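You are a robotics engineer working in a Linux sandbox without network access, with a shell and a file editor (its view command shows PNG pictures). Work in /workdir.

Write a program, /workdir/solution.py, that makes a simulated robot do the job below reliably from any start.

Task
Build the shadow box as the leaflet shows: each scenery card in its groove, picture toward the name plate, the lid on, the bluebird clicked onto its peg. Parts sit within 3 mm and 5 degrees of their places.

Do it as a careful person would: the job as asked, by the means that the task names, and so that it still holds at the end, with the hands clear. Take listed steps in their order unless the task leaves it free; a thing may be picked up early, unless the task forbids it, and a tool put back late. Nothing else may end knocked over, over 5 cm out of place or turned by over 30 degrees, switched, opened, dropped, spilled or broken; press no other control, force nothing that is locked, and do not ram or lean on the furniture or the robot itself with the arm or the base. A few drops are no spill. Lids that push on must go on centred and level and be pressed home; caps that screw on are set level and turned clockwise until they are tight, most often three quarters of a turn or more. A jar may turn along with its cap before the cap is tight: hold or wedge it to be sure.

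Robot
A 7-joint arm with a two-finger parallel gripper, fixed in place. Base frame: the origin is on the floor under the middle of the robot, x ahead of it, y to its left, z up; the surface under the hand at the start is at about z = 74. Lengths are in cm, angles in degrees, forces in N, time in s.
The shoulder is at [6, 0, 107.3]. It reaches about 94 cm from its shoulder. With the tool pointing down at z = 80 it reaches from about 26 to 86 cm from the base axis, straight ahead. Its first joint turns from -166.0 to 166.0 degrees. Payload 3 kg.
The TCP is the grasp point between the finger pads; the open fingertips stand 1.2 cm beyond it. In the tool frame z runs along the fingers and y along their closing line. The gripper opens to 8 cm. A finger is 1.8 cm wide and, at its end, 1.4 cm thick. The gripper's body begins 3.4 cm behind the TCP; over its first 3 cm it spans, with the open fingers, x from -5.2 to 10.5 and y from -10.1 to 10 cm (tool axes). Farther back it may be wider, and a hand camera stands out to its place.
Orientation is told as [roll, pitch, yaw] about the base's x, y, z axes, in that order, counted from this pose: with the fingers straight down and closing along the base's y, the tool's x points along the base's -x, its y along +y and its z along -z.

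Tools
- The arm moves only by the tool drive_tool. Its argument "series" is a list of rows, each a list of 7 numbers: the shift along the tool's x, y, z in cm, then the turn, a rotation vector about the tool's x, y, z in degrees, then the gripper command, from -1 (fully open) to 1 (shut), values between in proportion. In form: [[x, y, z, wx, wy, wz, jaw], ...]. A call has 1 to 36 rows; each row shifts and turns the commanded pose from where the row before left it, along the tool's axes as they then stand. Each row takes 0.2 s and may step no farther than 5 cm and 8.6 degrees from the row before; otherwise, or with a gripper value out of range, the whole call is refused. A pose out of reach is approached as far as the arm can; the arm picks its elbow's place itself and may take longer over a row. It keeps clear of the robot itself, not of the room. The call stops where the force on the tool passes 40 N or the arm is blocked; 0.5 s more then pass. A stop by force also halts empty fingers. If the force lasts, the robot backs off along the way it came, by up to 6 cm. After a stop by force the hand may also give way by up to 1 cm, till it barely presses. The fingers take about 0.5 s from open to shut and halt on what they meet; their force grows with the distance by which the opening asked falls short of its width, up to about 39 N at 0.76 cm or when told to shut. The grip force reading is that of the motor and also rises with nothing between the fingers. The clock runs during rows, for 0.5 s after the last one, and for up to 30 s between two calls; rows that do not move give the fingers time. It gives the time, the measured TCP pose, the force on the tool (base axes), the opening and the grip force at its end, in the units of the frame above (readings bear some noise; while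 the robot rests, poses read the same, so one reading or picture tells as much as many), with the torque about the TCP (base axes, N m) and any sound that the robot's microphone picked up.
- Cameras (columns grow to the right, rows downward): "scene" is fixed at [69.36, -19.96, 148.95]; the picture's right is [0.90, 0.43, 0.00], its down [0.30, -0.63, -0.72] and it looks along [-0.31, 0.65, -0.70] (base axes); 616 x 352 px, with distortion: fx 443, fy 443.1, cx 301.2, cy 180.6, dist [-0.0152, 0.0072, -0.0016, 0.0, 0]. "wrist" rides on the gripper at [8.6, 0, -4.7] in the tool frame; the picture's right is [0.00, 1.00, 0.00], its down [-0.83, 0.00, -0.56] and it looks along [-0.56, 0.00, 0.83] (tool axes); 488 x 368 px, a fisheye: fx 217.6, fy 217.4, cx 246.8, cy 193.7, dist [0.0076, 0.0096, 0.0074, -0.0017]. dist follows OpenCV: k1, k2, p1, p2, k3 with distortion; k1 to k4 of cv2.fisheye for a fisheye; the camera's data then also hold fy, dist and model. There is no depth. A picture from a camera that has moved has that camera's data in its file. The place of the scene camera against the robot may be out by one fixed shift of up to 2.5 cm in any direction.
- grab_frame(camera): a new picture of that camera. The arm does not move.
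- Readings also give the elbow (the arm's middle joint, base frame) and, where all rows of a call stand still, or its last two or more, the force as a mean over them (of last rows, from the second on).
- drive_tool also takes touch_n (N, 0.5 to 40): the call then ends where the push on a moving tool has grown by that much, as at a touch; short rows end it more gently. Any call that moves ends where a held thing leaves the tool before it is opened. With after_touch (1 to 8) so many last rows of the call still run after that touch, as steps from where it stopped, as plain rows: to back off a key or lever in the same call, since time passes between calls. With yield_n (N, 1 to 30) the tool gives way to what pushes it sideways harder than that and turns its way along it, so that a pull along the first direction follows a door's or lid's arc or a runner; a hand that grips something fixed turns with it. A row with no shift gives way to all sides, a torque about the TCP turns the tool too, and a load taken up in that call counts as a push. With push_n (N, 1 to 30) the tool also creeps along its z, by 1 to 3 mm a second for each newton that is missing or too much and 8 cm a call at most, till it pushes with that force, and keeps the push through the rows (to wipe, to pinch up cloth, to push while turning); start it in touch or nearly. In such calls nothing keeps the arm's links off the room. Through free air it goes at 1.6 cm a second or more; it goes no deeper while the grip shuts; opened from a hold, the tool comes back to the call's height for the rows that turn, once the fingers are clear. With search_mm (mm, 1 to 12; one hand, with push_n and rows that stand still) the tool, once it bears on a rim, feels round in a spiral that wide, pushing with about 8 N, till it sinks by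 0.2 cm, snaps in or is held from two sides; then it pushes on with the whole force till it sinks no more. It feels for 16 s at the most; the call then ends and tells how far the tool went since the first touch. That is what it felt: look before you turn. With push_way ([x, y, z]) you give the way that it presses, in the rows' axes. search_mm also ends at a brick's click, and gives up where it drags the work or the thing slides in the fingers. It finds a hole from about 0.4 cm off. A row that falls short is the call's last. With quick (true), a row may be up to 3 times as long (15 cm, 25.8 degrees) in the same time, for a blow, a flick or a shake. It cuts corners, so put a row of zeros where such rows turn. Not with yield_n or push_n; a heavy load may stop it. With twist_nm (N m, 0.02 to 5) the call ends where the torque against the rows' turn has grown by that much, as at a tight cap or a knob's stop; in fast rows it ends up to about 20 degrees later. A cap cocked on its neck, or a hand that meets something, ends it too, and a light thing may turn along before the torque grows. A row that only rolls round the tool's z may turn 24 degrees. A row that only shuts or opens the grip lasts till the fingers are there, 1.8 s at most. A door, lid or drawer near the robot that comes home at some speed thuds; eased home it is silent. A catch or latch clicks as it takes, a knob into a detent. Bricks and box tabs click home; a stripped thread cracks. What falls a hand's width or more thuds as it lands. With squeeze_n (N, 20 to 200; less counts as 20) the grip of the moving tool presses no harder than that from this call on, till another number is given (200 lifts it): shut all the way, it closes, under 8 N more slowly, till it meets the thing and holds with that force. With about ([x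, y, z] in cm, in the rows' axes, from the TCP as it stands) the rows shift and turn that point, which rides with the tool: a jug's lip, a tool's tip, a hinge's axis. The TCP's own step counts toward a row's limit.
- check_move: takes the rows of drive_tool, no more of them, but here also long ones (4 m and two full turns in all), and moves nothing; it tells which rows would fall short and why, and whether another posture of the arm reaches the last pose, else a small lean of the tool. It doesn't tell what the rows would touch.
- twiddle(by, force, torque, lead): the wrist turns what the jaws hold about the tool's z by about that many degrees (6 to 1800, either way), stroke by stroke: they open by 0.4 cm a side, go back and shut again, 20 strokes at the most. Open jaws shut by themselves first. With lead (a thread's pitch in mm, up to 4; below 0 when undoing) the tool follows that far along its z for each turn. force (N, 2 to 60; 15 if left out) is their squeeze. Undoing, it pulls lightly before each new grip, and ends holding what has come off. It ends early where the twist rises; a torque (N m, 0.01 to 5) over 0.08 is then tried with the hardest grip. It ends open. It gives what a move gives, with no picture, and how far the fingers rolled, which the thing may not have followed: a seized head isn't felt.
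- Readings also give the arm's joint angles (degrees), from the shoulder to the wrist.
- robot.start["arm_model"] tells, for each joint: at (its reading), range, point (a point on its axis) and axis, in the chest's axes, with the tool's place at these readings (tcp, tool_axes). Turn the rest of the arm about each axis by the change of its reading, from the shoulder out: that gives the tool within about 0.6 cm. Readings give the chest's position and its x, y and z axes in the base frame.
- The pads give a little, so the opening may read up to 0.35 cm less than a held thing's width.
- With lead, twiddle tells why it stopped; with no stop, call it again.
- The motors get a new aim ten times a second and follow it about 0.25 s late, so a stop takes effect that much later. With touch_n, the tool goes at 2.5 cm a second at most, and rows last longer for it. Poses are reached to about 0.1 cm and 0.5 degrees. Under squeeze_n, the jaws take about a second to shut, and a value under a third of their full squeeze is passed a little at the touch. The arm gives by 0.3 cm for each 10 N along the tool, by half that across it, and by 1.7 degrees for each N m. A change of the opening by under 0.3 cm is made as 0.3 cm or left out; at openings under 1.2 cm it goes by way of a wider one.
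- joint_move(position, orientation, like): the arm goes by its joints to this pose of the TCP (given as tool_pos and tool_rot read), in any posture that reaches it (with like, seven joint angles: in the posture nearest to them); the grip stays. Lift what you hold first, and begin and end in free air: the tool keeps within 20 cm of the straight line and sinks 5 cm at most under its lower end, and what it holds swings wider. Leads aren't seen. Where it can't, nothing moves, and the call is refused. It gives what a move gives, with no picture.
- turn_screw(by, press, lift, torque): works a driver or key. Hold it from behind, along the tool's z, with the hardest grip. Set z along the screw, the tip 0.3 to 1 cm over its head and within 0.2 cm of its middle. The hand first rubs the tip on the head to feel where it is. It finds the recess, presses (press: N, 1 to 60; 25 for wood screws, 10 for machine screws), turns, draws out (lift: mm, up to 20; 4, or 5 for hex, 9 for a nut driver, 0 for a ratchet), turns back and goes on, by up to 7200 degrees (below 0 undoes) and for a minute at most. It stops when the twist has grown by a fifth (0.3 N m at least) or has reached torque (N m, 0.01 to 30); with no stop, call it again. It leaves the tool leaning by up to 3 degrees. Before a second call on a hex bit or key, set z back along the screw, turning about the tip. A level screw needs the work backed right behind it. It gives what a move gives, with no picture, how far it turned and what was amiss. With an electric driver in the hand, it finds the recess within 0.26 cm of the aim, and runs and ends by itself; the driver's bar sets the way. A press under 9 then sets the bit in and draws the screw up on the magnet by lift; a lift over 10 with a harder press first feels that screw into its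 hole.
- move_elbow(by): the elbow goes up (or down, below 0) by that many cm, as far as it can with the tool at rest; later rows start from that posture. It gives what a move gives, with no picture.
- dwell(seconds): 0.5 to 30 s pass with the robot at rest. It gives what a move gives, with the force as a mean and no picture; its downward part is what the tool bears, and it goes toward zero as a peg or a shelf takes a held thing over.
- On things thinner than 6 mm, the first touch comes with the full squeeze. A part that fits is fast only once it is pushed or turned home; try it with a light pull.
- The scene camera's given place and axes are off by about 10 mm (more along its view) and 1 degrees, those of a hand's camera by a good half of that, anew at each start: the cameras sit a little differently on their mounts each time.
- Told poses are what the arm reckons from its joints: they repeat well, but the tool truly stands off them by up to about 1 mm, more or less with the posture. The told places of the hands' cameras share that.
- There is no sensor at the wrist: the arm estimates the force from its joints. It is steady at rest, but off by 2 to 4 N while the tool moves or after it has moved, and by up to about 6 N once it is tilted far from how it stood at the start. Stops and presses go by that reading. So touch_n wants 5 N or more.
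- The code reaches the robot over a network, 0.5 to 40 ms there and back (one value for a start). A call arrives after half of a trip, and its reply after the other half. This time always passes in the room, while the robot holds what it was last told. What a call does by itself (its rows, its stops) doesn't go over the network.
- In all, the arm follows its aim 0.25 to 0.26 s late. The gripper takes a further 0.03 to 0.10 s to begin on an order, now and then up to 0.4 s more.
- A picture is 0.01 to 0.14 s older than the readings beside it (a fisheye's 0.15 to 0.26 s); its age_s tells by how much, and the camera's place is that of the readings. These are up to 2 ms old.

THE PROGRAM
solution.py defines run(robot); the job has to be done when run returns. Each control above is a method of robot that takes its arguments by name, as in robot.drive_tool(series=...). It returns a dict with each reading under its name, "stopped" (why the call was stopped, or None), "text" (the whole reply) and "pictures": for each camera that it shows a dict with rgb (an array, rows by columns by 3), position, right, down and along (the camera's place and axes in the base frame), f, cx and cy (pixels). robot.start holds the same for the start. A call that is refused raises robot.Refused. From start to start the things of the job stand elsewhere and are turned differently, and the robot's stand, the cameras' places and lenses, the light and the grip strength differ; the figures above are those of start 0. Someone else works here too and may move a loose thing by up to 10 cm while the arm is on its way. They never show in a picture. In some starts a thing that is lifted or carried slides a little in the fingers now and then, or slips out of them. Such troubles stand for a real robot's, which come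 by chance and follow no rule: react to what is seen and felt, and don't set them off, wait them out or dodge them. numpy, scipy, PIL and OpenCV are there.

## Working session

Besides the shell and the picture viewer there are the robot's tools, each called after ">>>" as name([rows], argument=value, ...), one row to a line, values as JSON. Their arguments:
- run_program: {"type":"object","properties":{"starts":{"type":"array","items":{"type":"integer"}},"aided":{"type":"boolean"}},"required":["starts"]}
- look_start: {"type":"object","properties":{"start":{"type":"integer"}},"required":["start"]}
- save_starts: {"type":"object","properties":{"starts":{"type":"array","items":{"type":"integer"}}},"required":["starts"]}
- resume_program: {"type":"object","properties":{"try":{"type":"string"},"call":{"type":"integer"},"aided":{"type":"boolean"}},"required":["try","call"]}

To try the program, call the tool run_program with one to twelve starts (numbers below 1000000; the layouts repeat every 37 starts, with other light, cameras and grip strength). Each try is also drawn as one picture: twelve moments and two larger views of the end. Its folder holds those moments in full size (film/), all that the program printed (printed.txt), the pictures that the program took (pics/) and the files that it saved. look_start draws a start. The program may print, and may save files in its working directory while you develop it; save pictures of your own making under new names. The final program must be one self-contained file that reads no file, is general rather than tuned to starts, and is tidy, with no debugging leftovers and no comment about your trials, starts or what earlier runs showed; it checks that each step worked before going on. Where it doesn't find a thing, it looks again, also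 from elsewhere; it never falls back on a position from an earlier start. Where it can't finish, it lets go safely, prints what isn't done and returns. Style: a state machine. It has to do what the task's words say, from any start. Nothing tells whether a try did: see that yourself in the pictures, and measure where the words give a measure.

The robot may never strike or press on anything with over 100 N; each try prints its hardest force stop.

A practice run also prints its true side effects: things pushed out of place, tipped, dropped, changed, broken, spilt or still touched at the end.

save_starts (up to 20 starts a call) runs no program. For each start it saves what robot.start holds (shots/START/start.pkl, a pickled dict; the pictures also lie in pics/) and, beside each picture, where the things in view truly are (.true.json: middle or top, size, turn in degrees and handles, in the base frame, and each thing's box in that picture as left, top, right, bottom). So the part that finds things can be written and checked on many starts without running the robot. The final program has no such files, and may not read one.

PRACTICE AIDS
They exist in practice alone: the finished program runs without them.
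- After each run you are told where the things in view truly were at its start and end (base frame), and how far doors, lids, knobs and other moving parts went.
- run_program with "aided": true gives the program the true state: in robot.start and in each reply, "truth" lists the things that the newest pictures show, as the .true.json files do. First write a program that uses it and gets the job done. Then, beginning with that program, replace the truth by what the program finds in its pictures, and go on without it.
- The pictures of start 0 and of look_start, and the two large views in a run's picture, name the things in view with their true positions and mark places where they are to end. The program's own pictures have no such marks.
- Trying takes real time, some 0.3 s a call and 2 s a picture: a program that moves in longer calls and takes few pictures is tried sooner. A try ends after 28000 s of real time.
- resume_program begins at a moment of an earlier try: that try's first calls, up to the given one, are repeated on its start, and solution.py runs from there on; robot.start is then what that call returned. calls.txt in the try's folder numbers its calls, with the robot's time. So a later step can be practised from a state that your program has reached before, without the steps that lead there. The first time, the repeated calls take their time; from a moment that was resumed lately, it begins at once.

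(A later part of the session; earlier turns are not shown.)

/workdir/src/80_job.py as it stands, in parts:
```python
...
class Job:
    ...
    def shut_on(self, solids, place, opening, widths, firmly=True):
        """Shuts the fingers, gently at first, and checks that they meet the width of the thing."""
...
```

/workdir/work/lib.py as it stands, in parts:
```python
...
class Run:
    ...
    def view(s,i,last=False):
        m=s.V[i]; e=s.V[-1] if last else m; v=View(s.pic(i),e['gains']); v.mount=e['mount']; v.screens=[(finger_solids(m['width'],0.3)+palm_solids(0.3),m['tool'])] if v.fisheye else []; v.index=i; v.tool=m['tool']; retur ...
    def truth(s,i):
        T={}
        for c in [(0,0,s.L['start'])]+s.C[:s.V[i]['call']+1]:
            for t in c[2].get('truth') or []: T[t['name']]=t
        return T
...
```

>>> run_program(starts=[3037,3039,3042,3043,3025,3044,3045,3046], aided=true)

```text
start 3037: the program ran to its end; ended at 667 s after 369 calls; force stops 1, the hardest at 40 N; side effects: none; picture: runs/077_start3037/film.png
truly, at the start (base frame, cm): shadow box frame middle [46.4, 38.5, 80.7], turned -40.0 degrees; blue scenery card middle [28.4, 78.0, 79.9], turned -45.0 degrees; purple scenery card middle [29.8, 56.8, 79.9], turned -45.0 degrees; teal scenery card middle [18.5, 68.1, 79.9], turned -45.0 degrees; green scenery card middle [39.7, 66.6, 79.9], turned -45.0 degrees; brown scenery card middle [24.7, 51.7, 79.9], turned -45.0 degrees; yellow scenery card middle [23.5, 73.0, 79.9], turned -45.0 degrees; red scenery card middle [34.6, 61.6, 79.9], turned -45.0 degrees; shadow box lid middle [55.9, 19.6, 77.1], turned -134.0 degrees; wooden bluebird middle [72.7, 16.2, 75.9], turned 170.0 degrees; shadow box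 project board middle [45.3, 46.1, 75.2], turned -45.0 degrees
truly, at the end (base frame, cm): shadow box frame middle [46.4, 38.6, 80.7], turned -39.0 degrees; blue scenery card middle [51.5, 45.0, 81.5], turned -39.0 degrees; purple scenery card middle [49.9, 43.1, 81.5], turned -39.0 degrees; teal scenery card middle [48.5, 41.2, 81.5], turned -39.0 degrees; green scenery card middle [47.0, 39.4, 81.5], turned -39.0 degrees; brown scenery card middle [45.4, 37.4, 81.5], turned -39.0 degrees; yellow scenery card middle [44.0, 35.5, 81.5], turned -39.0 degrees; red scenery card middle [42.5, 33.6, 81.5], turned -39.0 degrees; shadow box lid middle [54.0, 23.6, 82.6], turned -152.0 degrees; shadow box project board middle [45.3, 46.1, 75.2], turned -45.0 degrees
Not done: lid, bird
SETBACKS [('survey', 'blue', 'the frame is not where it was'), ('regrip_card', 'blue', 'stopped in row 15: the held thing left the tool; the commanded pose is'), ('slot_card', 'green', 'the card does not go into its groove'), ('seat_lid', 'lid', 'stopped in row 10: the held thing left the tool; the commanded pose is'), ('recover', 'lid', 'the lid is not in sight'), ('recover', 'lid', 'the lid is not in sight'), ('recover', 'lid', 'the lid is not in sight'), ('recover', 'lid', 'the lid is not in sight'), ('recover', 'lid', 'the lid is not in sight'), ('recover', 'lid', 'the lid is not in sight'), ('recover', 'lid', 'the lid is not in sight'), ('recover', 'lid', 'the lid is not in sight'), ('recover', 'lid', 'the lid is not in sight'), ('recover', 'lid', 'the lid is not in sight'), ('recover', 'lid', 'the lid is not in sight')] heard []
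cpu 77 s, calls 369, views 98

start 3039: the program ran to its end; ended at 574 s after 305 calls; force stops 0; side effects: none; picture: runs/077_start3039/film.png
truly, at the start (base frame, cm): shadow box frame middle [42.5, 38.0, 80.7], turned 138.0 degrees; blue scenery card middle [31.4, 77.2, 79.9], turned -47.0 degrees; purple scenery card middle [31.9, 55.9, 79.9], turned -47.0 degrees; teal scenery card middle [21.1, 67.7, 79.9], turned -47.0 degrees; green scenery card middle [42.2, 65.4, 79.9], turned -47.0 degrees; brown scenery card middle [26.7, 51.1, 79.9], turned -47.0 degrees; yellow scenery card middle [26.3, 72.4, 79.9], turned -47.0 degrees; red scenery card middle [36.9, 60.5, 79.9], turned -47.0 degrees; shadow box lid middle [65.4, 31.3, 77.1], turned -45.0 degrees; wooden bluebird middle [70.7, 12.5, 75.9], turned 102.0 degrees
truly, at the end (base frame, cm): shadow box frame middle [42.5, 38.0, 80.7], turned 138.0 degrees; blue scenery card middle [37.1, 31.9, 81.5], turned 138.0 degrees; purple scenery card middle [38.7, 33.7, 81.5], turned 138.0 degrees; teal scenery card middle [40.3, 35.6, 81.5], turned 138.0 degrees; green scenery card middle [41.9, 37.3, 81.5], turned 138.0 degrees; brown scenery card middle [43.5, 39.1, 81.5], turned 138.0 degrees; yellow scenery card middle [45.1, 40.8, 81.5], turned 138.0 degrees; red scenery card middle [46.7, 42.6, 81.5], turned 138.0 degrees; shadow box lid middle [41.9, 37.4, 88.0], turned -42.0 degrees; wooden bluebird middle [41.9, 37.4, 91.1], turned 138.0 degrees; shadow box project board middle [47.0, 44.7, 75.2], turned -47.0 degrees
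The shadow box is built.
SETBACKS [] heard [('feel<peg_bird', 'snap')]
cpu 32 s, calls 305, views 73

start 3042: the program ran to its end; ended at 540 s after 309 calls; force stops 0; side effects: none; picture: runs/077_start3042/film.png
truly, at the start (base frame, cm): shadow box frame middle [34.2, 50.7, 80.7], turned -47.0 degrees; blue scenery card middle [18.2, 82.8, 79.9], turned -47.0 degrees; purple scenery card middle [18.7, 61.5, 79.9], turned -47.0 degrees; teal scenery card middle [7.9, 73.3, 79.9], turned -47.0 degrees; green scenery card middle [29.0, 71.0, 79.9], turned -47.0 degrees; brown scenery card middle [13.4, 56.7, 79.9], turned -47.0 degrees; yellow scenery card middle [13.0, 78.1, 79.9], turned -47.0 degrees; red scenery card middle [23.7, 66.1, 79.9], turned -47.0 degrees; shadow box lid middle [46.1, 34.1, 77.1], turned -58.0 degrees; wooden bluebird middle [59.5, 21.0, 75.9], turned 143.0 degrees; shadow box project board middle [33.8, 50.3, 75.2], turned -47.0 degrees
truly, at the end (base frame, cm): shadow box frame middle [34.3, 50.7, 80.7], turned -47.0 degrees; blue scenery card middle [40.2, 56.2, 81.5], turned -47.0 degrees; purple scenery card middle [38.4, 54.6, 81.5], turned -47.0 degrees; teal scenery card middle [36.7, 53.1, 81.5], turned -47.0 degrees; green scenery card middle [34.9, 51.4, 81.5], turned -47.0 degrees; brown scenery card middle [33.2, 49.8, 81.5], turned -47.0 degrees; yellow scenery card middle [31.4, 48.2, 81.5], turned -47.0 degrees; red scenery card middle [29.6, 46.5, 81.5], turned -47.0 degrees; shadow box lid middle [34.9, 51.3, 88.0], turned -47.0 degrees; wooden bluebird middle [34.9, 51.3, 91.1], turned -47.0 degrees; shadow box project board middle [33.8, 50.3, 75.2], turned -47.0 degrees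; shadow box leaflet middle [57.9, 71.7, 87.3], turned -36.0 degrees
The shadow box is built.
SETBACKS [] heard [('feel<peg_bird', 'snap')]
cpu 28 s, calls 309, views 75

start 3043: the program ran to its end; ended at 613 s after 350 calls; force stops 0; side effects: none; picture: runs/077_start3043/film.png
truly, at the start (base frame, cm): shadow box frame middle [28.1, 52.7, 80.7], turned -45.0 degrees; blue scenery card middle [10.9, 84.2, 79.9], turned -45.0 degrees; purple scenery card middle [12.2, 63.0, 79.9], turned -45.0 degrees; teal scenery card middle [0.9, 74.3, 79.9], turned -45.0 degrees; green scenery card middle [22.1, 72.8, 79.9], turned -45.0 degrees; brown scenery card middle [7.1, 57.9, 79.9], turned -45.0 degrees; yellow scenery card middle [5.9, 79.3, 79.9], turned -45.0 degrees; red scenery card middle [17.0, 67.8, 79.9], turned -45.0 degrees; shadow box lid middle [43.9, 38.8, 77.1], turned -45.0 degrees; wooden bluebird middle [28.2, 28.9, 75.6], turned -73.0 degrees
truly, at the end (base frame, cm): shadow box frame middle [28.2, 52.7, 80.7], turned -46.0 degrees; blue scenery card middle [33.9, 58.4, 81.5], turned -46.0 degrees; purple scenery card middle [32.2, 56.7, 81.5], turned -46.0 degrees; teal scenery card middle [30.5, 55.1, 81.5], turned -46.0 degrees; green scenery card middle [28.8, 53.3, 81.5], turned -46.0 degrees; brown scenery card middle [27.1, 51.7, 81.5], turned -46.0 degrees; yellow scenery card middle [25.3, 50.0, 81.5], turned -46.0 degrees; red scenery card middle [23.6, 48.3, 81.5], turned -46.0 degrees; shadow box lid middle [28.7, 53.3, 88.0], turned -46.0 degrees; wooden bluebird middle [28.7, 53.3, 91.1], turned -46.0 degrees; shadow box project board middle [27.7, 52.3, 75.2], turned -45.0 degrees; shadow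 box leaflet middle [54.9, 67.7, 87.3], turned -50.0 degrees
The shadow box is built.
SETBACKS [] heard [('feel<peg_bird', 'snap')]
cpu 34 s, calls 350, views 81

start 3025: the program ran to its end; ended at 591 s after 322 calls; force stops 1, the hardest at 73 N; side effects: none; picture: runs/077_start3025/film.png
truly, at the start (base frame, cm): shadow box frame middle [43.1, 33.5, 80.7], turned -128.0 degrees; blue scenery card middle [23.2, 65.8, 79.9], turned -42.0 degrees; purple scenery card middle [25.7, 44.7, 79.9], turned -42.0 degrees; teal scenery card middle [13.8, 55.4, 79.9], turned -42.0 degrees; green scenery card middle [35.1, 55.1, 79.9], turned -42.0 degrees; brown scenery card middle [21.0, 39.4, 79.9], turned -42.0 degrees; yellow scenery card middle [18.5, 60.6, 79.9], turned -42.0 degrees; red scenery card middle [30.3, 49.8, 79.9], turned -42.0 degrees; shadow box lid middle [65.0, 20.7, 77.1], turned 79.0 degrees; wooden bluebird middle [61.0, -1.3, 75.9], turned 70.0 degrees; shadow box project board middle [41.8, 34.9, 75.2], turned -42.0 degrees
truly, at the end (base frame, cm): shadow box frame middle [43.2, 33.5, 80.7], turned -128.0 degrees; blue scenery card middle [49.7, 28.6, 81.5], turned -128.0 degrees; purple scenery card middle [47.8, 30.1, 81.5], turned -128.0 degrees; teal scenery card middle [45.9, 31.5, 81.5], turned -128.0 degrees; green scenery card middle [44.0, 33.0, 81.5], turned -128.0 degrees; brown scenery card middle [42.1, 34.4, 81.5], turned -128.0 degrees; yellow scenery card middle [40.2, 36.0, 81.5], turned -128.0 degrees; red scenery card middle [38.3, 37.5, 81.5], turned -128.0 degrees; shadow box lid middle [44.0, 33.0, 88.0], turned -128.0 degrees; wooden bluebird middle [44.0, 33.0, 91.1], turned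 -128.0 degrees; shadow box project board middle [41.8, 34.9, 75.2], turned -42.0 degrees; shadow box leaflet middle [63.2, 55.5, 87.3], turned -46.0 degrees
The shadow box is built.
SETBACKS [] heard [('press<press_bird', 'snap')]
cpu 29 s, calls 322, views 79

start 3044: the program ran to its end; ended at 730 s after 374 calls; force stops 0; side effects: none; picture: runs/077_start3044/film.png
truly, at the start (base frame, cm): shadow box frame middle [48.7, 48.8, 80.7], turned 126.0 degrees; blue scenery card middle [34.4, 81.5, 79.9], turned -47.0 degrees; purple scenery card middle [35.1, 60.3, 79.9], turned -47.0 degrees; teal scenery card middle [24.1, 72.0, 79.9], turned -47.0 degrees; green scenery card middle [45.3, 69.8, 79.9], turned -47.0 degrees; brown scenery card middle [29.8, 55.4, 79.9], turned -47.0 degrees; yellow scenery card middle [29.3, 76.7, 79.9], turned -47.0 degrees; red scenery card middle [40.0, 64.9, 79.9], turned -47.0 degrees; shadow box lid middle [75.7, 33.2, 77.1], turned -127.0 degrees; wooden bluebird middle [54.9, 36.2, 75.9], turned 107.0 degrees; shadow box project board middle [50.2, 49.1, 75.2], turned -47.0 degrees
truly, at the end (base frame, cm): shadow box frame middle [48.4, 48.5, 80.7], turned 126.0 degrees; blue scenery card middle [42.0, 43.7, 81.5], turned 126.0 degrees; purple scenery card middle [43.8, 45.2, 81.5], turned 126.0 degrees; teal scenery card middle [45.8, 46.5, 81.5], turned 126.0 degrees; green scenery card middle [47.7, 47.9, 81.5], turned 126.0 degrees; brown scenery card middle [49.6, 49.5, 81.5], turned 126.0 degrees; yellow scenery card middle [51.5, 50.9, 81.5], turned 126.0 degrees; red scenery card middle [53.5, 52.2, 81.5], turned 126.0 degrees; shadow box lid middle [47.7, 47.9, 88.0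], turned 126.0 degrees; wooden bluebird middle [47.7, 47.9, 91.1], turned 126.0 degrees; shadow box project board middle [50.2, 49.1, 75.2], turned -47.0 degrees; shadow box leaflet middle [70.7, 74.1, 87.3], turned -54.0 degrees
The shadow box is built.
SETBACKS [] heard [('press<press_bird', 'snap')]
cpu 38 s, calls 374, views 83

start 3045: the program ran to its end; ended at 607 s after 339 calls; force stops 0; side effects: none; picture: runs/077_start3045/film.png
truly, at the start (base frame, cm): shadow box frame middle [51.9, 48.8, 80.7], turned -45.0 degrees; blue scenery card middle [34.6, 80.3, 79.9], turned -45.0 degrees; purple scenery card middle [36.0, 59.1, 79.9], turned -45.0 degrees; teal scenery card middle [24.7, 70.4, 79.9], turned -45.0 degrees; green scenery card middle [45.9, 68.9, 79.9], turned -45.0 degrees; brown scenery card middle [30.9, 54.0, 79.9], turned -45.0 degrees; yellow scenery card middle [29.7, 75.4, 79.9], turned -45.0 degrees; red scenery card middle [40.8, 63.9, 79.9], turned -45.0 degrees; shadow box lid middle [67.5, 38.1, 77.1], turned -52.0 degrees; wooden bluebird middle [64.0, 18.4, 75.9], turned 66.0 degrees
truly, at the end (base frame, cm): shadow box frame middle [52.0, 48.9, 80.7], turned -46.0 degrees; blue scenery card middle [57.8, 54.6, 81.5], turned -46.0 degrees; purple scenery card middle [56.1, 52.9, 81.5], turned -46.0 degrees; teal scenery card middle [54.3, 51.2, 81.5], turned -46.0 degrees; green scenery card middle [52.7, 49.5, 81.5], turned -46.0 degrees; brown scenery card middle [50.9, 47.9, 81.5], turned -46.0 degrees; yellow scenery card middle [49.2, 46.2, 81.5], turned -46.0 degrees; red scenery card middle [47.5, 44.5, 81.5], turned -46.0 degrees; shadow box lid middle [52.7, 49.6, 88.0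], turned -46.0 degrees; wooden bluebird middle [52.7, 49.6, 91.1], turned -46.0 degrees; shadow box project board middle [51.5, 48.4, 75.2], turned -45.0 degrees; shadow box leaflet middle [79.2, 66.9, 87.3], turned -53.0 degrees
The shadow box is built.
SETBACKS [('seat_lid', 'lid', 'stopped in row 6: the held thing left the tool; the commanded pose is ')] heard [('seat_lid', 'thud'), ('feel<peg_bird', 'snap')]
cpu 37 s, calls 339, views 78

start 3046: the program ran to its end; ended at 580 s after 315 calls; force stops 0; side effects: none; picture: runs/077_start3046/film.png
truly, at the start (base frame, cm): shadow box frame middle [53.7, 27.8, 80.7], turned 51.0 degrees; blue scenery card middle [31.1, 69.8, 79.9], turned -45.0 degrees; purple scenery card middle [32.5, 48.5, 79.9], turned -45.0 degrees; teal scenery card middle [21.2, 59.9, 79.9], turned -45.0 degrees; green scenery card middle [42.4, 58.5, 79.9], turned -45.0 degrees; brown scenery card middle [27.4, 43.5, 79.9], turned -45.0 degrees; yellow scenery card middle [26.1, 64.8, 79.9], turned -45.0 degrees; red scenery card middle [37.3, 53.4, 79.9], turned -45.0 degrees; shadow box lid middle [78.9, 9.2, 77.1], turned 169.0 degrees; wooden bluebird middle [53.6, 9.3, 75.5], turned -115.0 degrees; shadow box project board middle [48.0, 38.0, 75.2], turned -45.0 degrees
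truly, at the end (base frame, cm): shadow box frame middle [53.7, 27.7, 80.7], turned 52.0 degrees; blue scenery card middle [47.4, 32.8, 81.5], turned 52.0 degrees; purple scenery card middle [49.3, 31.3, 81.5], turned 52.0 degrees; teal scenery card middle [51.1, 29.8, 81.5], turned 52.0 degrees; green scenery card middle [53.1, 28.3, 81.5], turned 52.0 degrees; brown scenery card middle [54.9, 26.9, 81.5], turned 52.0 degrees; yellow scenery card middle [56.8, 25.4, 81.5], turned 52.0 degrees; red scenery card middle [58.7, 23.9, 81.5], turned 52.0 degrees; shadow box lid middle [53.0, 28.3, 88.0], turned -128.0 degrees; wooden bluebird middle [53.0, 28.3, 91.1], turned 52.0 degrees; shadow box project board middle [48.1, 38.0, 75.2], turned -45.0 degrees; shadow box leaflet middle [63.4, 64.0, 87.3], turned -40.0 degrees
The shadow box is built.
SETBACKS [] heard [('feel<peg_bird', 'snap')]
cpu 27 s, calls 315, views 77
```

```bash
cd /workdir; grep -n "stopped in row.*N\b" runs/077_start3025/trace.txt | cut -c1-230; grep -n "stopped" runs/077_start3025/trace.txt | grep -v "as much as" | cut -c1-230; sed -n '/pick_lid lid/,/SETBACK seat_lid/p' runs/077_start3037/trace.txt | cut -c1-190;  sed -n '/pick_lid lid/,/SETBACK seat_lid/p' runs/077_start3045/trace.txt | cut -c1-190 | tail -6
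```

```text
113:#75 133s grip<shut_on<take 7r {'squeeze_n': 20} p[13.95, 55.49, 84.42] r[0.1, 0.2, 137.8] F[0.7, 0.2, 0.4] w0.15 q7 -63.6 stopped in row 2: the force on the tool passed its limit at 73 N (the readings are from af 
113:#75 133s grip<shut_on<take 7r {'squeeze_n': 20} p[13.95, 55.49, 84.42] r[0.1, 0.2, 137.8] F[0.7, 0.2, 0.4] w0.15 q7 -63.6 stopped in row 2: the force on the tool passed its limit at 73 N (the readings are from af 
== [35] pick_lid lid @256
#257 459s pick_lid 9r  p[55.99, 19.52, 90.1] r[0.5, -0.7, 136.3] F[1.1, -0.8, 1.9] w8.0 q7 -121.9  
  fit LID v[63] track_lid<pick_lid at [55.95 19.56 74.69] yaw 45.93 lean 0.29 moved [ 0.04  0.02  0.2  -0.44 -0.19 -0.55] score 0.89 n 549
#259 461s pick_lid 6r  p[55.95, 19.6, 82.37] r[0.2, -0.3, 136.2] F[0.7, -0.9, 2.2] w8.0 q7 -126.0  
  fit LID v[64] track_lid<pick_lid at [55.89 19.62 74.76] yaw 46.47 lean 0.28 moved [ 0.    0.09  0.07 -0.13  0.01  0.54] score 0.79 n 506
#261 462s take<pick_lid 4r  p[55.92, 19.62, 80.35] r[0.2, 0.4, 136.2] F[0.6, -0.7, 1.6] w4.59 q7 -127.2  
#262 464s feel<take<pick_lid 6r {'touch_n': 8.0} p[55.91, 19.64, 77.45] r[0.2, 0.4, 136.2] F[0.8, -0.2, 1.4] w4.59 q7 -128.5  
#263 466s grip<take<pick_lid 7r {'squeeze_n': 20} p[55.9, 19.64, 77.46] r[0.2, 0.4, 136.2] F[0.8, -0.2, 1.5] w2.82 q7 -128.5  
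#264 469s grip<shut_on<take 7r {'squeeze_n': 20} p[55.9, 19.65, 77.46] r[0.1, 0.4, 136.2] F[1.1, -0.1, 1.5] w2.2 q7 -128.7  
#265 470s grip<shut_on<take 5r {'squeeze_n': 200} p[55.9, 19.65, 77.46] r[0.1, 0.4, 136.3] F[0.0, -1.1, 1.0] w2.2 q7 -128.7  
#266 472s rise<pick_lid 6r  p[55.92, 19.58, 80.38] r[0.1, 0.4, 136.3] F[1.1, -0.7, 0.2] w2.2 q7 -126.8  
== [36] seat_lid lid @266
#267 474s seat_lid 22r  p[52.98, 26.33, 93.36] r[0.2, 0.5, 108.0] F[1.7, -1.1, 1.8] w0.0 q7 -82.9 stopped in row 10: the held thing left the tool; the commanded pose is now the measured on 
!! SETBACK seat_lid lid stopped in row 10: the held thing left the tool; the commanded pose is now the measured one
#336 604s check_bird 8r  p[48.09, 53.94, 101.92] r[-0.8, 20.2, 134.3] F[-1.0, -2.1, -0.6] w3.96 q7 -68.9  
  fit LID v[77] track_lid<check_bird at [52.65 49.57 85.92] yaw -45.71 lean 0.10 moved [-0.06 -0.   -0.01  0.02  0.03  0.04] score 0.89 n 520
  fit BIRD v[76, 77] check_bird at [52.68 49.54 89.35] yaw -45.97 lean 0.56 moved [ 0.04  0.    0.02 -0.29  0.48 -0.26] score 0.79 n 337
#338 606s rise<withdraw 7r  p[48.07, 53.94, 107.86] r[-0.8, 20.2, 134.3] F[0.1, 1.5, -1.5] w3.96 q7 -71.3  
#339 607s climb<withdraw 3r  p[48.07, 53.94, 107.86] r[-0.8, 20.2, 134.3] F[0.0, 1.4, -1.5] w3.96 q7 -71.3  
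The shadow box is built.
```

View /workdir/runs/077_start3037/film.png

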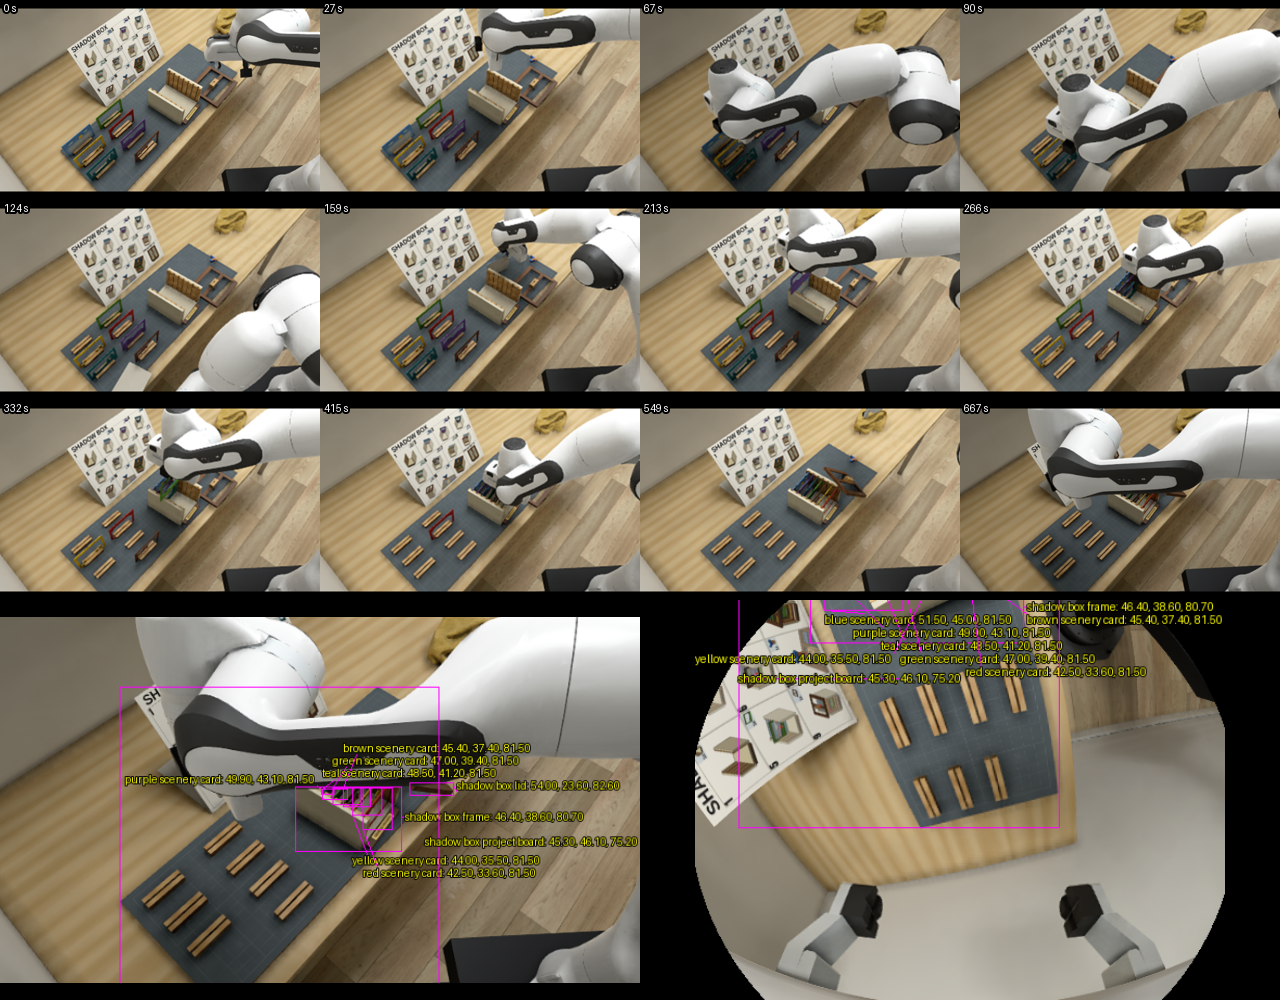

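```bash
cd /workdir; sed -n '/^def correlate/,/^def best_of/p;/^def search_card/,/^def facing/p' src/50_match.py; sed -n '/def could_rest/,/# ---- the frame/p' src/70_bench.py; sed -n '/def find_card/,/def postpone_card/p' src/80_job.py; sed -n 6,16p src/40_kit.py
```

```text
def correlate(image, kernel):
    return cv2.filter2D(np.float32(image), -1, np.float32(kernel), borderType=cv2.BORDER_CONSTANT)


def peaks(scores, plan, yaws, count, apart):
    """The poses of the best scores (by yaw, row and column), each well apart from the others."""
    scores, out, cells = scores.copy(), [], int(apart / plan.cell)
    for _ in range(count):
        k, row, column = np.unravel_index(scores.argmax(), scores.shape)
        out.append(plan.pose_at(row, column, yaws[k]))
        near = np.abs(wrap(2 * (yaws - yaws[k]))) < 40
        scores[near, max(row - cells, 0):row + cells + 1, max(column - cells, 0):column + cells + 1] = -np.inf
    return out


def search_board(views):
    """Where a board-sized patch is much bluer than the table round it."""
    plan = Plan(shift(30, 0, TABLE_LEVEL + BOARD_THICKNESS), 110, 130, 1.5)
    x, y = np.meshgrid(*[np.arange(-36, 37) * plan.cell] * 2)
    yaws = np.arange(0, 180, 3.0)
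    scores = np.zeros((len(yaws), *plan.points.shape[:2]))
    for view in views:
        rgb, seen = plan.picture(view)
        blue = np.log((rgb[..., 2] + 12) / (rgb[..., 0] + 12))
        seen &= rgb.sum(-1) > 60
        for k, yaw in enumerate(np.radians(yaws)):
            outside = np.maximum(np.abs(x * np.cos(yaw) + y * np.sin(yaw)) - BOARD_LENGTH / 2,
                                 np.abs(y * np.cos(yaw) - x * np.sin(yaw)) - BOARD_WIDTH / 2)
            means, shares = [], []
            for band in ((outside < 0) & (outside > -6), (outside > 0) & (outside < 4)):
                shares.append(correlate(seen, band / band.sum()))
                means.append(correlate(blue * seen, band / band.sum()) / np.maximum(shares[-1], 0.05))
            scores[k] += (means[0] - means[1]) * np.minimum(*shares)
    distance = np.linalg.norm(plan.points[..., :2], axis=-1)
    scores[:, (distance < 35) | (distance > 95)] = -np.inf
    return peaks(scores, plan, yaws, 1, 0)[0]


def search_outline(shape, level, views, area, half_length, half_width, count, screens=()):
    """Likely poses, up to a half turn, of a shape that stands on the area: by its edges at one level."""
    plan = Plan(area @ shift(z=level), half_length + 13, half_width + 13, 0.3)
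    field, weight = 0, 1e-6
    for view in views:
        rgb, seen = plan.picture(view, screens)
        slope = cv2.Sobel(rgb, cv2.CV_32F, 1, 0) / 8 + 1j * cv2.Sobel(rgb, cv2.CV_32F, 0, 1) / 8
        doubled = np.sum(slope ** 2, -1)
        trust = seen / np.sum((plan.points - view.eye) ** 2, -1) ** 2 * 1e6
        field, weight = field + trust * doubled / (np.abs(doubled) + 150), weight + trust
    field = [cv2.GaussianBlur(np.float32(part(field / weight)), None, 0.8) for part in (np.real, np.imag)]
    chosen = shape.usable & (np.abs(shape.spots[:, 2] - level) < 0.01)
    spots, tangents = shape.spots[chosen] @ [1, 1j, 0], shape.tangents[chosen] @ [1, 1j, 0]
    yaws, scores = np.arange(0, 180, 3.0), []
    for spin in np.exp(1j * np.radians(yaws)):
        kernel, cells = np.zeros((91, 91), complex), spots * spin / plan.cell
        np.add.at(kernel, (np.rint(cells.imag).astype(int) + 45, np.rint(cells.real).astype(int) + 45),
                  -(tangents * spin) ** 2)
        scores.append(correlate(field[0], kernel.real) + correlate(field[1], kernel.imag))
    scores = np.array(scores)
    scores[:, np.abs(plan.ys) > half_width] = scores[:, :, np.abs(plan.xs) > half_length] = -np.inf
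    return [place @ shift(z=-level) for place in peaks(scores, plan, yaws, count, 2.0)]


def best_of(sightings):
def search_card(colour, views, board, spot, screens):
    """Likely poses of a card that lies or leans anyhow near the spot: random ones, bred for a good match."""
    cell, count, kept, random = 0.5, 10000, 120, np.random.default_rng(len(views))
    span, levels = np.arange(-22, 22, cell), np.arange(-1.5, 15, cell)
    points = grid(span, span, levels) + (*spot[:2], board[2, 3])
    votes = np.mean([view.sample(view.pixels(points), card_evidence(view, colour, board, screens))
                     * view.shows(points, screens) for view in views], axis=0)
    votes[np.any(np.abs(apply(inverse(board), points)[:, :2]) > (52, 22), axis=1)] = 0
    field = np.pad(votes.reshape(len(span), len(span), -1).transpose(1, 0, 2), 1)
    blurred = gaussian_filter(np.maximum(field - 0.2, 0), 1)  # thin borders are easier to hit in this one
    odds = np.exp(8 * votes.astype(float))

    probes = grid(np.arange(-7, 7.1), 0, np.arange(-0.6, 11, 0.93))
    solid = inside(pierced_card(colour), probes)
    hazy = (colour == "blue") & (np.abs(probes[:, 0]) < 5.5) & (np.abs(probes[:, 2] - 3.5) < 2.5)  # pale as the mat
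    probes, solid = probes[~hazy] - CARD_MIDDLE, solid[~hazy]
    weights = np.where(solid, 1 / solid.sum(), -0.6 / (~solid).sum())

    out = []
    kinds = (90, 6, 1), (90, 20, 1), (90, 50, 1), (45, 15, 1), (45, 15, 4), (10, 10, 1), (10, 10, 4)
    for (tip, scatter, edges), rough in product(kinds, (field, blurred)):
        turns = Rotation.from_rotvec(random.integers(edges, size=(count, 1)) * (0, 90, 0), degrees=True)
        turns = Rotation.from_rotvec(random.choice((-tip, tip), (count, 1)) * (1, 0, 0), degrees=True) * turns
        turns = Rotation.from_rotvec(random.uniform(0, 360, (count, 1)) * UP, degrees=True) * turns
        turns = Rotation.from_rotvec(random.normal(0, scatter, (count, 3)) * (1, 1, 0), degrees=True) * turns
        places = points[random.choice(len(points), count, p=odds / odds.sum())]
        places = places - turns.apply(random.choice(probes[solid], count))
        for spread in np.geomspace(1.5, 0.15, 15):
            cells = (probes @ turns.as_matrix().transpose(0, 2, 1) + places[:, None] - points[0]) / cell + 1.5
            cells = np.clip(cells.astype(int), 0, np.array(field.shape) - 1)
            matches = (rough if spread > 0.45 else field)[tuple(cells.transpose(2, 0, 1))] @ weights
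            parents = np.tile(np.argsort(-matches)[:kept], 11)
            noise = random.normal(0, spread, (len(parents), 6))
            noise[:kept] = 0
            places = places[parents] + noise[:, :3]
            turns = Rotation.from_rotvec(10 * noise[:, 3:], degrees=True) * turns[parents]
        out.append(pose(places[0], turns[0].as_matrix()) @ pose(-CARD_MIDDLE))
    return out


def facing(card, eye):
    def could_rest(self, colour, card):
        """Whether the card would not float there, nor run through a thing, nor be another card or the leaflet."""
        body = [card_solid(colour)]
        ground = self.over_ground(body, card)
        others = [place for name, place in self.cards().items() if name != colour]
        others += [self.groove(name) for name in CARDS if name in self.placed]
        return (ground > -0.4 and gap(body, card, FRAME.solids, self.frame) > -0.5
                and gap(body, card, KEEP_OUT, self.board) > -1.0
                and (abs(card[2, 1]) > 0.95 or apply(inverse(self.board) @ card, CARD_MIDDLE)[1] < BOARD_WIDTH / 2 + 2)
                and all(gap(body, card, body, other) > -1.0 for other in others)
                and all(norm(apply(card, CARD_MIDDLE) - apply(other, CARD_MIDDLE)) > 0.6 for other in others)
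                and min(ground, *(gap(body, card, *thing) for thing in self.obstacles(colour))) < 0.5)

    def sight_card(self, colour, views, guess, spots=None):
        """The best fit of the loose card near the guess or the spots, be it in a stand, in a groove or anyhow."""
        spots = [apply(guess, CARD_MIDDLE)] if spots is None else spots
        before, screens = self.fallen[colour], self.obstacles(*self.fallen, "stands", "lid", "bird")
        slots = [self.board @ shift(x + along, y) for x, y in STANDS for along in (0, -1.5, 1.5, -3, 3)]
        slots += [self.groove(name) for name in CARDS]
        starts = [guess, *(T for T in slots if norm((T[:3, 3] - spots[0])[:2]) < 8 and self.could_rest(colour, T))]
        starts += [start for spot in spots for start in search_card(colour, views, self.board, spot, screens)]
        seen = [fit_loose_card(colour, start, before, views, screens) for start in starts]
        return max((s for s in seen if self.could_rest(colour, s.pose)), key=lambda s: s.score,
                   default=Sighting(before, 0.0, 0))

    def search_card(self, colour, spin):
        """Looks for a loose card round where it was last, and then all over the board."""
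        def close_sighting(card):
            views = self.views_of(apply(card, CARD_MIDDLE), spin)
            if len(views) < 2:
                return Sighting(card, 0.0, 0)
            seen = self.sight_card(colour, views, card)
            if seen.score > 0.4 and all(abs(facing(seen.pose, view.eye)) < 0.45 for view in views):
                seen = self.sight_card(colour, views + self.view_of_face(seen.pose), seen.pose)
            return seen

        before = self.fallen[colour]
        seen = close_sighting(before)
        if seen.score > 0.5 and norm(apply(before, CARD_MIDDLE) - apply(seen.pose, CARD_MIDDLE)) > 8:
            seen = close_sighting(seen.pose)
        if seen.score < 0.65:
            far = self.sight_card(colour, self.overview(spin), seen.pose, apply(self.board, BOARD_THIRDS))
            seen = best_of([seen, close_sighting(far.pose)])
        if seen.score < 0.5:
            raise Setback("the card is not in sight")
        above = self.over_ground([card_solid(colour)], seen.pose)
        self.fallen[colour] = shift(z=-above * (abs(above) < 0.25)) @ seen.pose

    # ---- the frame
    def find_card(self):
        arm, bench, colour = self.arm, self.bench, self.part
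        arm.jaw = -1.0
        if not self.unchecked:
            bench.search_card(colour, self.fresh_spin(colour))
        card, groove = bench.fallen[colour], bench.groove(colour)
        miss = difference(groove, turned_like(card, groove))
        if self.unchecked or norm(miss[:3]) < 0.4 and norm(miss[3:]) < 4:
            above = [shift(z=8) @ groove @ plain_grip(spin) for spin in (0, 180)]
            bench.go(min(above, key=lambda T: abs(arm.roll(T))))
            return self.check_card
        for x, y in STANDS:
            along, across, up = difference(bench.board @ shift(x, y), card)[:3]
            if abs(along) < 4.5 and abs(across) < 0.5 and up < 0.8 and lean_of(card) < 5:
                del bench.fallen[colour]
                bench.waiting[colour] = turned_like(shift(x + along, y), inverse(bench.board) @ card)
                return self.pick_card
        return self.lift_card

    def free_face_grips(self, card, spare=0.2):
        """The grips by the faces that have room, and that lead on to the groove."""
        arm, bench, colour = self.arm, self.bench, self.part
        return (grip for grip in face_grips(colour, card)
                if arm.reaches(grip.tool, bench.groove(colour) @ plain_grip(spin_of(grip.held)))
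                and bench.over_ground(finger_solids(grip.opening), grip.tool) > 0.1
                and bench.room(finger_solids(grip.opening), grip.tool, colour) > spare
                and gap(PALM + WRIST, np.eye(4), [card_solid(colour)], grip.held) > 0.3
                and all(self.clear_for(grip._replace(tool=T), spare) for T in (grip.tool, before_edge(card, grip)))
                and all(bench.hand_room(0.2, T, colour) > spare for T in swing_path(card, grip)))

    def lift_card(self):
        """Takes the loose card by its faces, if there is room for that."""
        arm, bench, colour = self.arm, self.bench, self.part
        card = bench.fallen[colour]
        grip = self.first_in_reach(self.free_face_grips(card))
        if grip is None and not (self.tried and bench.waiting):
            grip = self.first_in_reach(self.free_face_grips(card, spare=-0.1))
        if grip is None:
            return self.slide_card if colour == "blue" else self.pinch_card
        arm.jaw = 1 - grip.opening / 4
        self.tried.append(grip.tool[:3, 3])
        before = before_edge(card, grip)
        bench.go(before @ shift(z=-4))
        arm.move(before @ shift(z=-1.5), step=1)
        if arm.feel(before, force=6, step=0.2) or arm.feel(grip.tool, force=6, step=0.2):
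            raise Setback("the fingers met something")
        arm.grip(0, gently=True)
        if not SHUT < arm.width < 1.4 * grip.width + 0.3:
            arm.grip(grip.opening)
            raise Setback("the fingers did not get hold")
        arm.move(*swing_path(card, grip), step=0.5)
        self.shut_on([card_solid(colour)], arm.tool @ grip.held, grip.opening, CARD_FACES)
        self.source = grip.tool, grip.opening
        del bench.fallen[colour]
        arm.rise(3)
        return self.slot_card

    def postpone_card(self):
CARD_COLOURS = {
    "blue": (70, 125, 175), "purple": (105, 60, 145), "teal": (30, 100, 98), "green": (70, 130, 35),
    "brown": (110, 60, 35), "yellow": (200, 165, 35), "red": (160, 35, 35),
}
CARD_BACK, CARD_BACK_LIT = (150, 138, 122), (195, 190, 178)
MAT, TABLE, WOOD, WALNUT = (100, 112, 120), (220, 192, 135), (195, 160, 105), (115, 78, 58)
CREAM, BRASS, SHADOW = (205, 200, 180), (205, 185, 100), (48, 38, 24)
BIRD_BLUE, BIRD_WING, BIRD_BREAST = (70, 120, 185), (50, 78, 145), (215, 115, 50)

BOARD_LENGTH, BOARD_WIDTH, BOARD_THICKNESS = 84.0, 31.0, 0.9
BOARD_THIRDS = [(x, 0, 0) for x in (-26, 0, 26)]
```

```bash
cd /workdir; sed -n 103,116p runs/077_start3025/trace.txt | cut -c1-175; grep -h "passed its limit" runs/0[4-7]*/trace.txt | grep "grip<" | sed -E 's/^#[0-9]+ [0-9]+s (\S+).*limit at ([0-9]+) N.*/\1 \2/' | tr '\n' ';'; cat runs/0[4-7]*/trace.txt | grep -c "grip<shut_on.*squeeze_n': 20}"; cd work; python3 - <<'E'
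from t35 import *
import cv2
r=Run('077_start3037'); idx=[i for i,v in enumerate(r.V) if v['call']>267][:6]
print(idx,[ (r.truth(i) or {}).get('shadow box lid') for i in idx][:2])
cv2.imwrite('/workdir/work/a.png',np.vstack([np.hstack([np.clip(r.view(i).rgb,0,255).astype(np.uint8) for i in idx[k:k+3]]) for k in (0,3)])[...,::-1])
E
```

```text
#68 124s pick_card 13r  p[9.46, 50.47, 92.11] r[-0.1, 0.3, 138.2] F[-0.4, -0.2, -0.8] w7.99 q7 -53.8  
#70 125s pick_card 4r  p[12.37, 53.6, 91.14] r[0.2, -0.3, 138.2] F[0.9, 1.2, 0.7] w7.99 q7 -59.3  
  fit teal v[21, 22] pick_card at [13.96 55.81 74.92] yaw -38.89 lean 0.98 moved [-0.24  0.3   0.04  3.03 -0.02  3.11] score 0.41 n 464
  fit teal v[21, 22] pick_card at [13.92 55.49 74.99] yaw -42.17 lean 0.47 moved [-0.05  0.03  0.09  2.47 -0.01 -0.18] score 0.87 n 448
  fit teal v[21, 22] pick_card at [13.92 55.49 74.99] yaw -42.16 lean 0.49 moved [-0.05  0.03  0.09  0.49 -0.01 -0.17] score 0.87 n 448
  fit teal v[21, 22] pick_card at [13.92 55.49 74.99] yaw -42.16 lean 0.52 moved [-0.05  0.04  0.09 -1.48 -0.01 -0.16] score 0.88 n 448
  fit teal v[21, 22] pick_card at [14.   55.45 74.84] yaw -43.03 lean 2.39 moved [ 0.04  0.06 -0.07 -1.61  0.01 -1.03] score 0.48 n 436
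#72 127s take<pick_card 6r  p[13.96, 55.53, 87.31] r[-0.1, -0.1, 137.7] F[1.3, 0.3, -0.3] w2.44 q7 -62.8  
#73 129s feel<take<pick_card 7r {'touch_n': 8.0} p[13.91, 55.51, 84.35] r[-0.1, -0.1, 137.7] F[0.3, 0.6, 1.0] w2.44 q7 -63.8  
#74 132s grip<take<pick_card 7r {'squeeze_n': 20} p[13.93, 55.51, 84.36] r[0.1, 0.3, 137.7] F[0.4, 0.3, 0.8] w0.63 q7 -63.5  
#75 133s grip<shut_on<take 7r {'squeeze_n': 20} p[13.95, 55.49, 84.42] r[0.1, 0.2, 137.8] F[0.7, 0.2, 0.4] w0.15 q7 -63.6 stopped in row 2: the force on the tool passed its li
#76 135s grip<shut_on<take 7r {'squeeze_n': 20} p[13.95, 55.49, 84.42] r[0.1, 0.3, 137.7] F[0.8, 0.4, 0.2] w0.15 q7 -63.6  
#77 136s grip<shut_on<take 5r {'squeeze_n': 200} p[13.95, 55.49, 84.42] r[0.1, 0.3, 137.7] F[0.4, 0.2, 0.4] w0.15 q7 -63.6  
#78 138s pick_card 7r  p[13.96, 55.48, 86.62] r[0.1, 0.3, 137.7] F[-0.4, 1.6, -0.1] w0.15 q7 -62.4  
grip<shut_on<take 40;grip<shut_on<take 40;grip<let_go<slot_card 40;grip<shut_on<take 42;grip<shut_on<take 40;grip<shut_on<take 40;grip<shut_on<regrip_card 40;grip<shut_on<take 73;grip<shut_on<take 40;1062
[65, 66, 67, 68, 69, 70] [{'name': 'shadow box lid', 'centre': [54.0, 23.6, 82.6], 'size': [16.4, 18.4, 4.4], 'yaw': -152.0, 'tilt': 41, 'foot_top_z': [74.9, 90.2]}, {'name': 'shadow box lid', 'centre': [54.0, 23.6, 82.6], 'size': [16.4, 18.4, 4.4], 'yaw': -152.0, 'tilt': 41, 'foot_top_z': [74.9, 90.2]}]
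```

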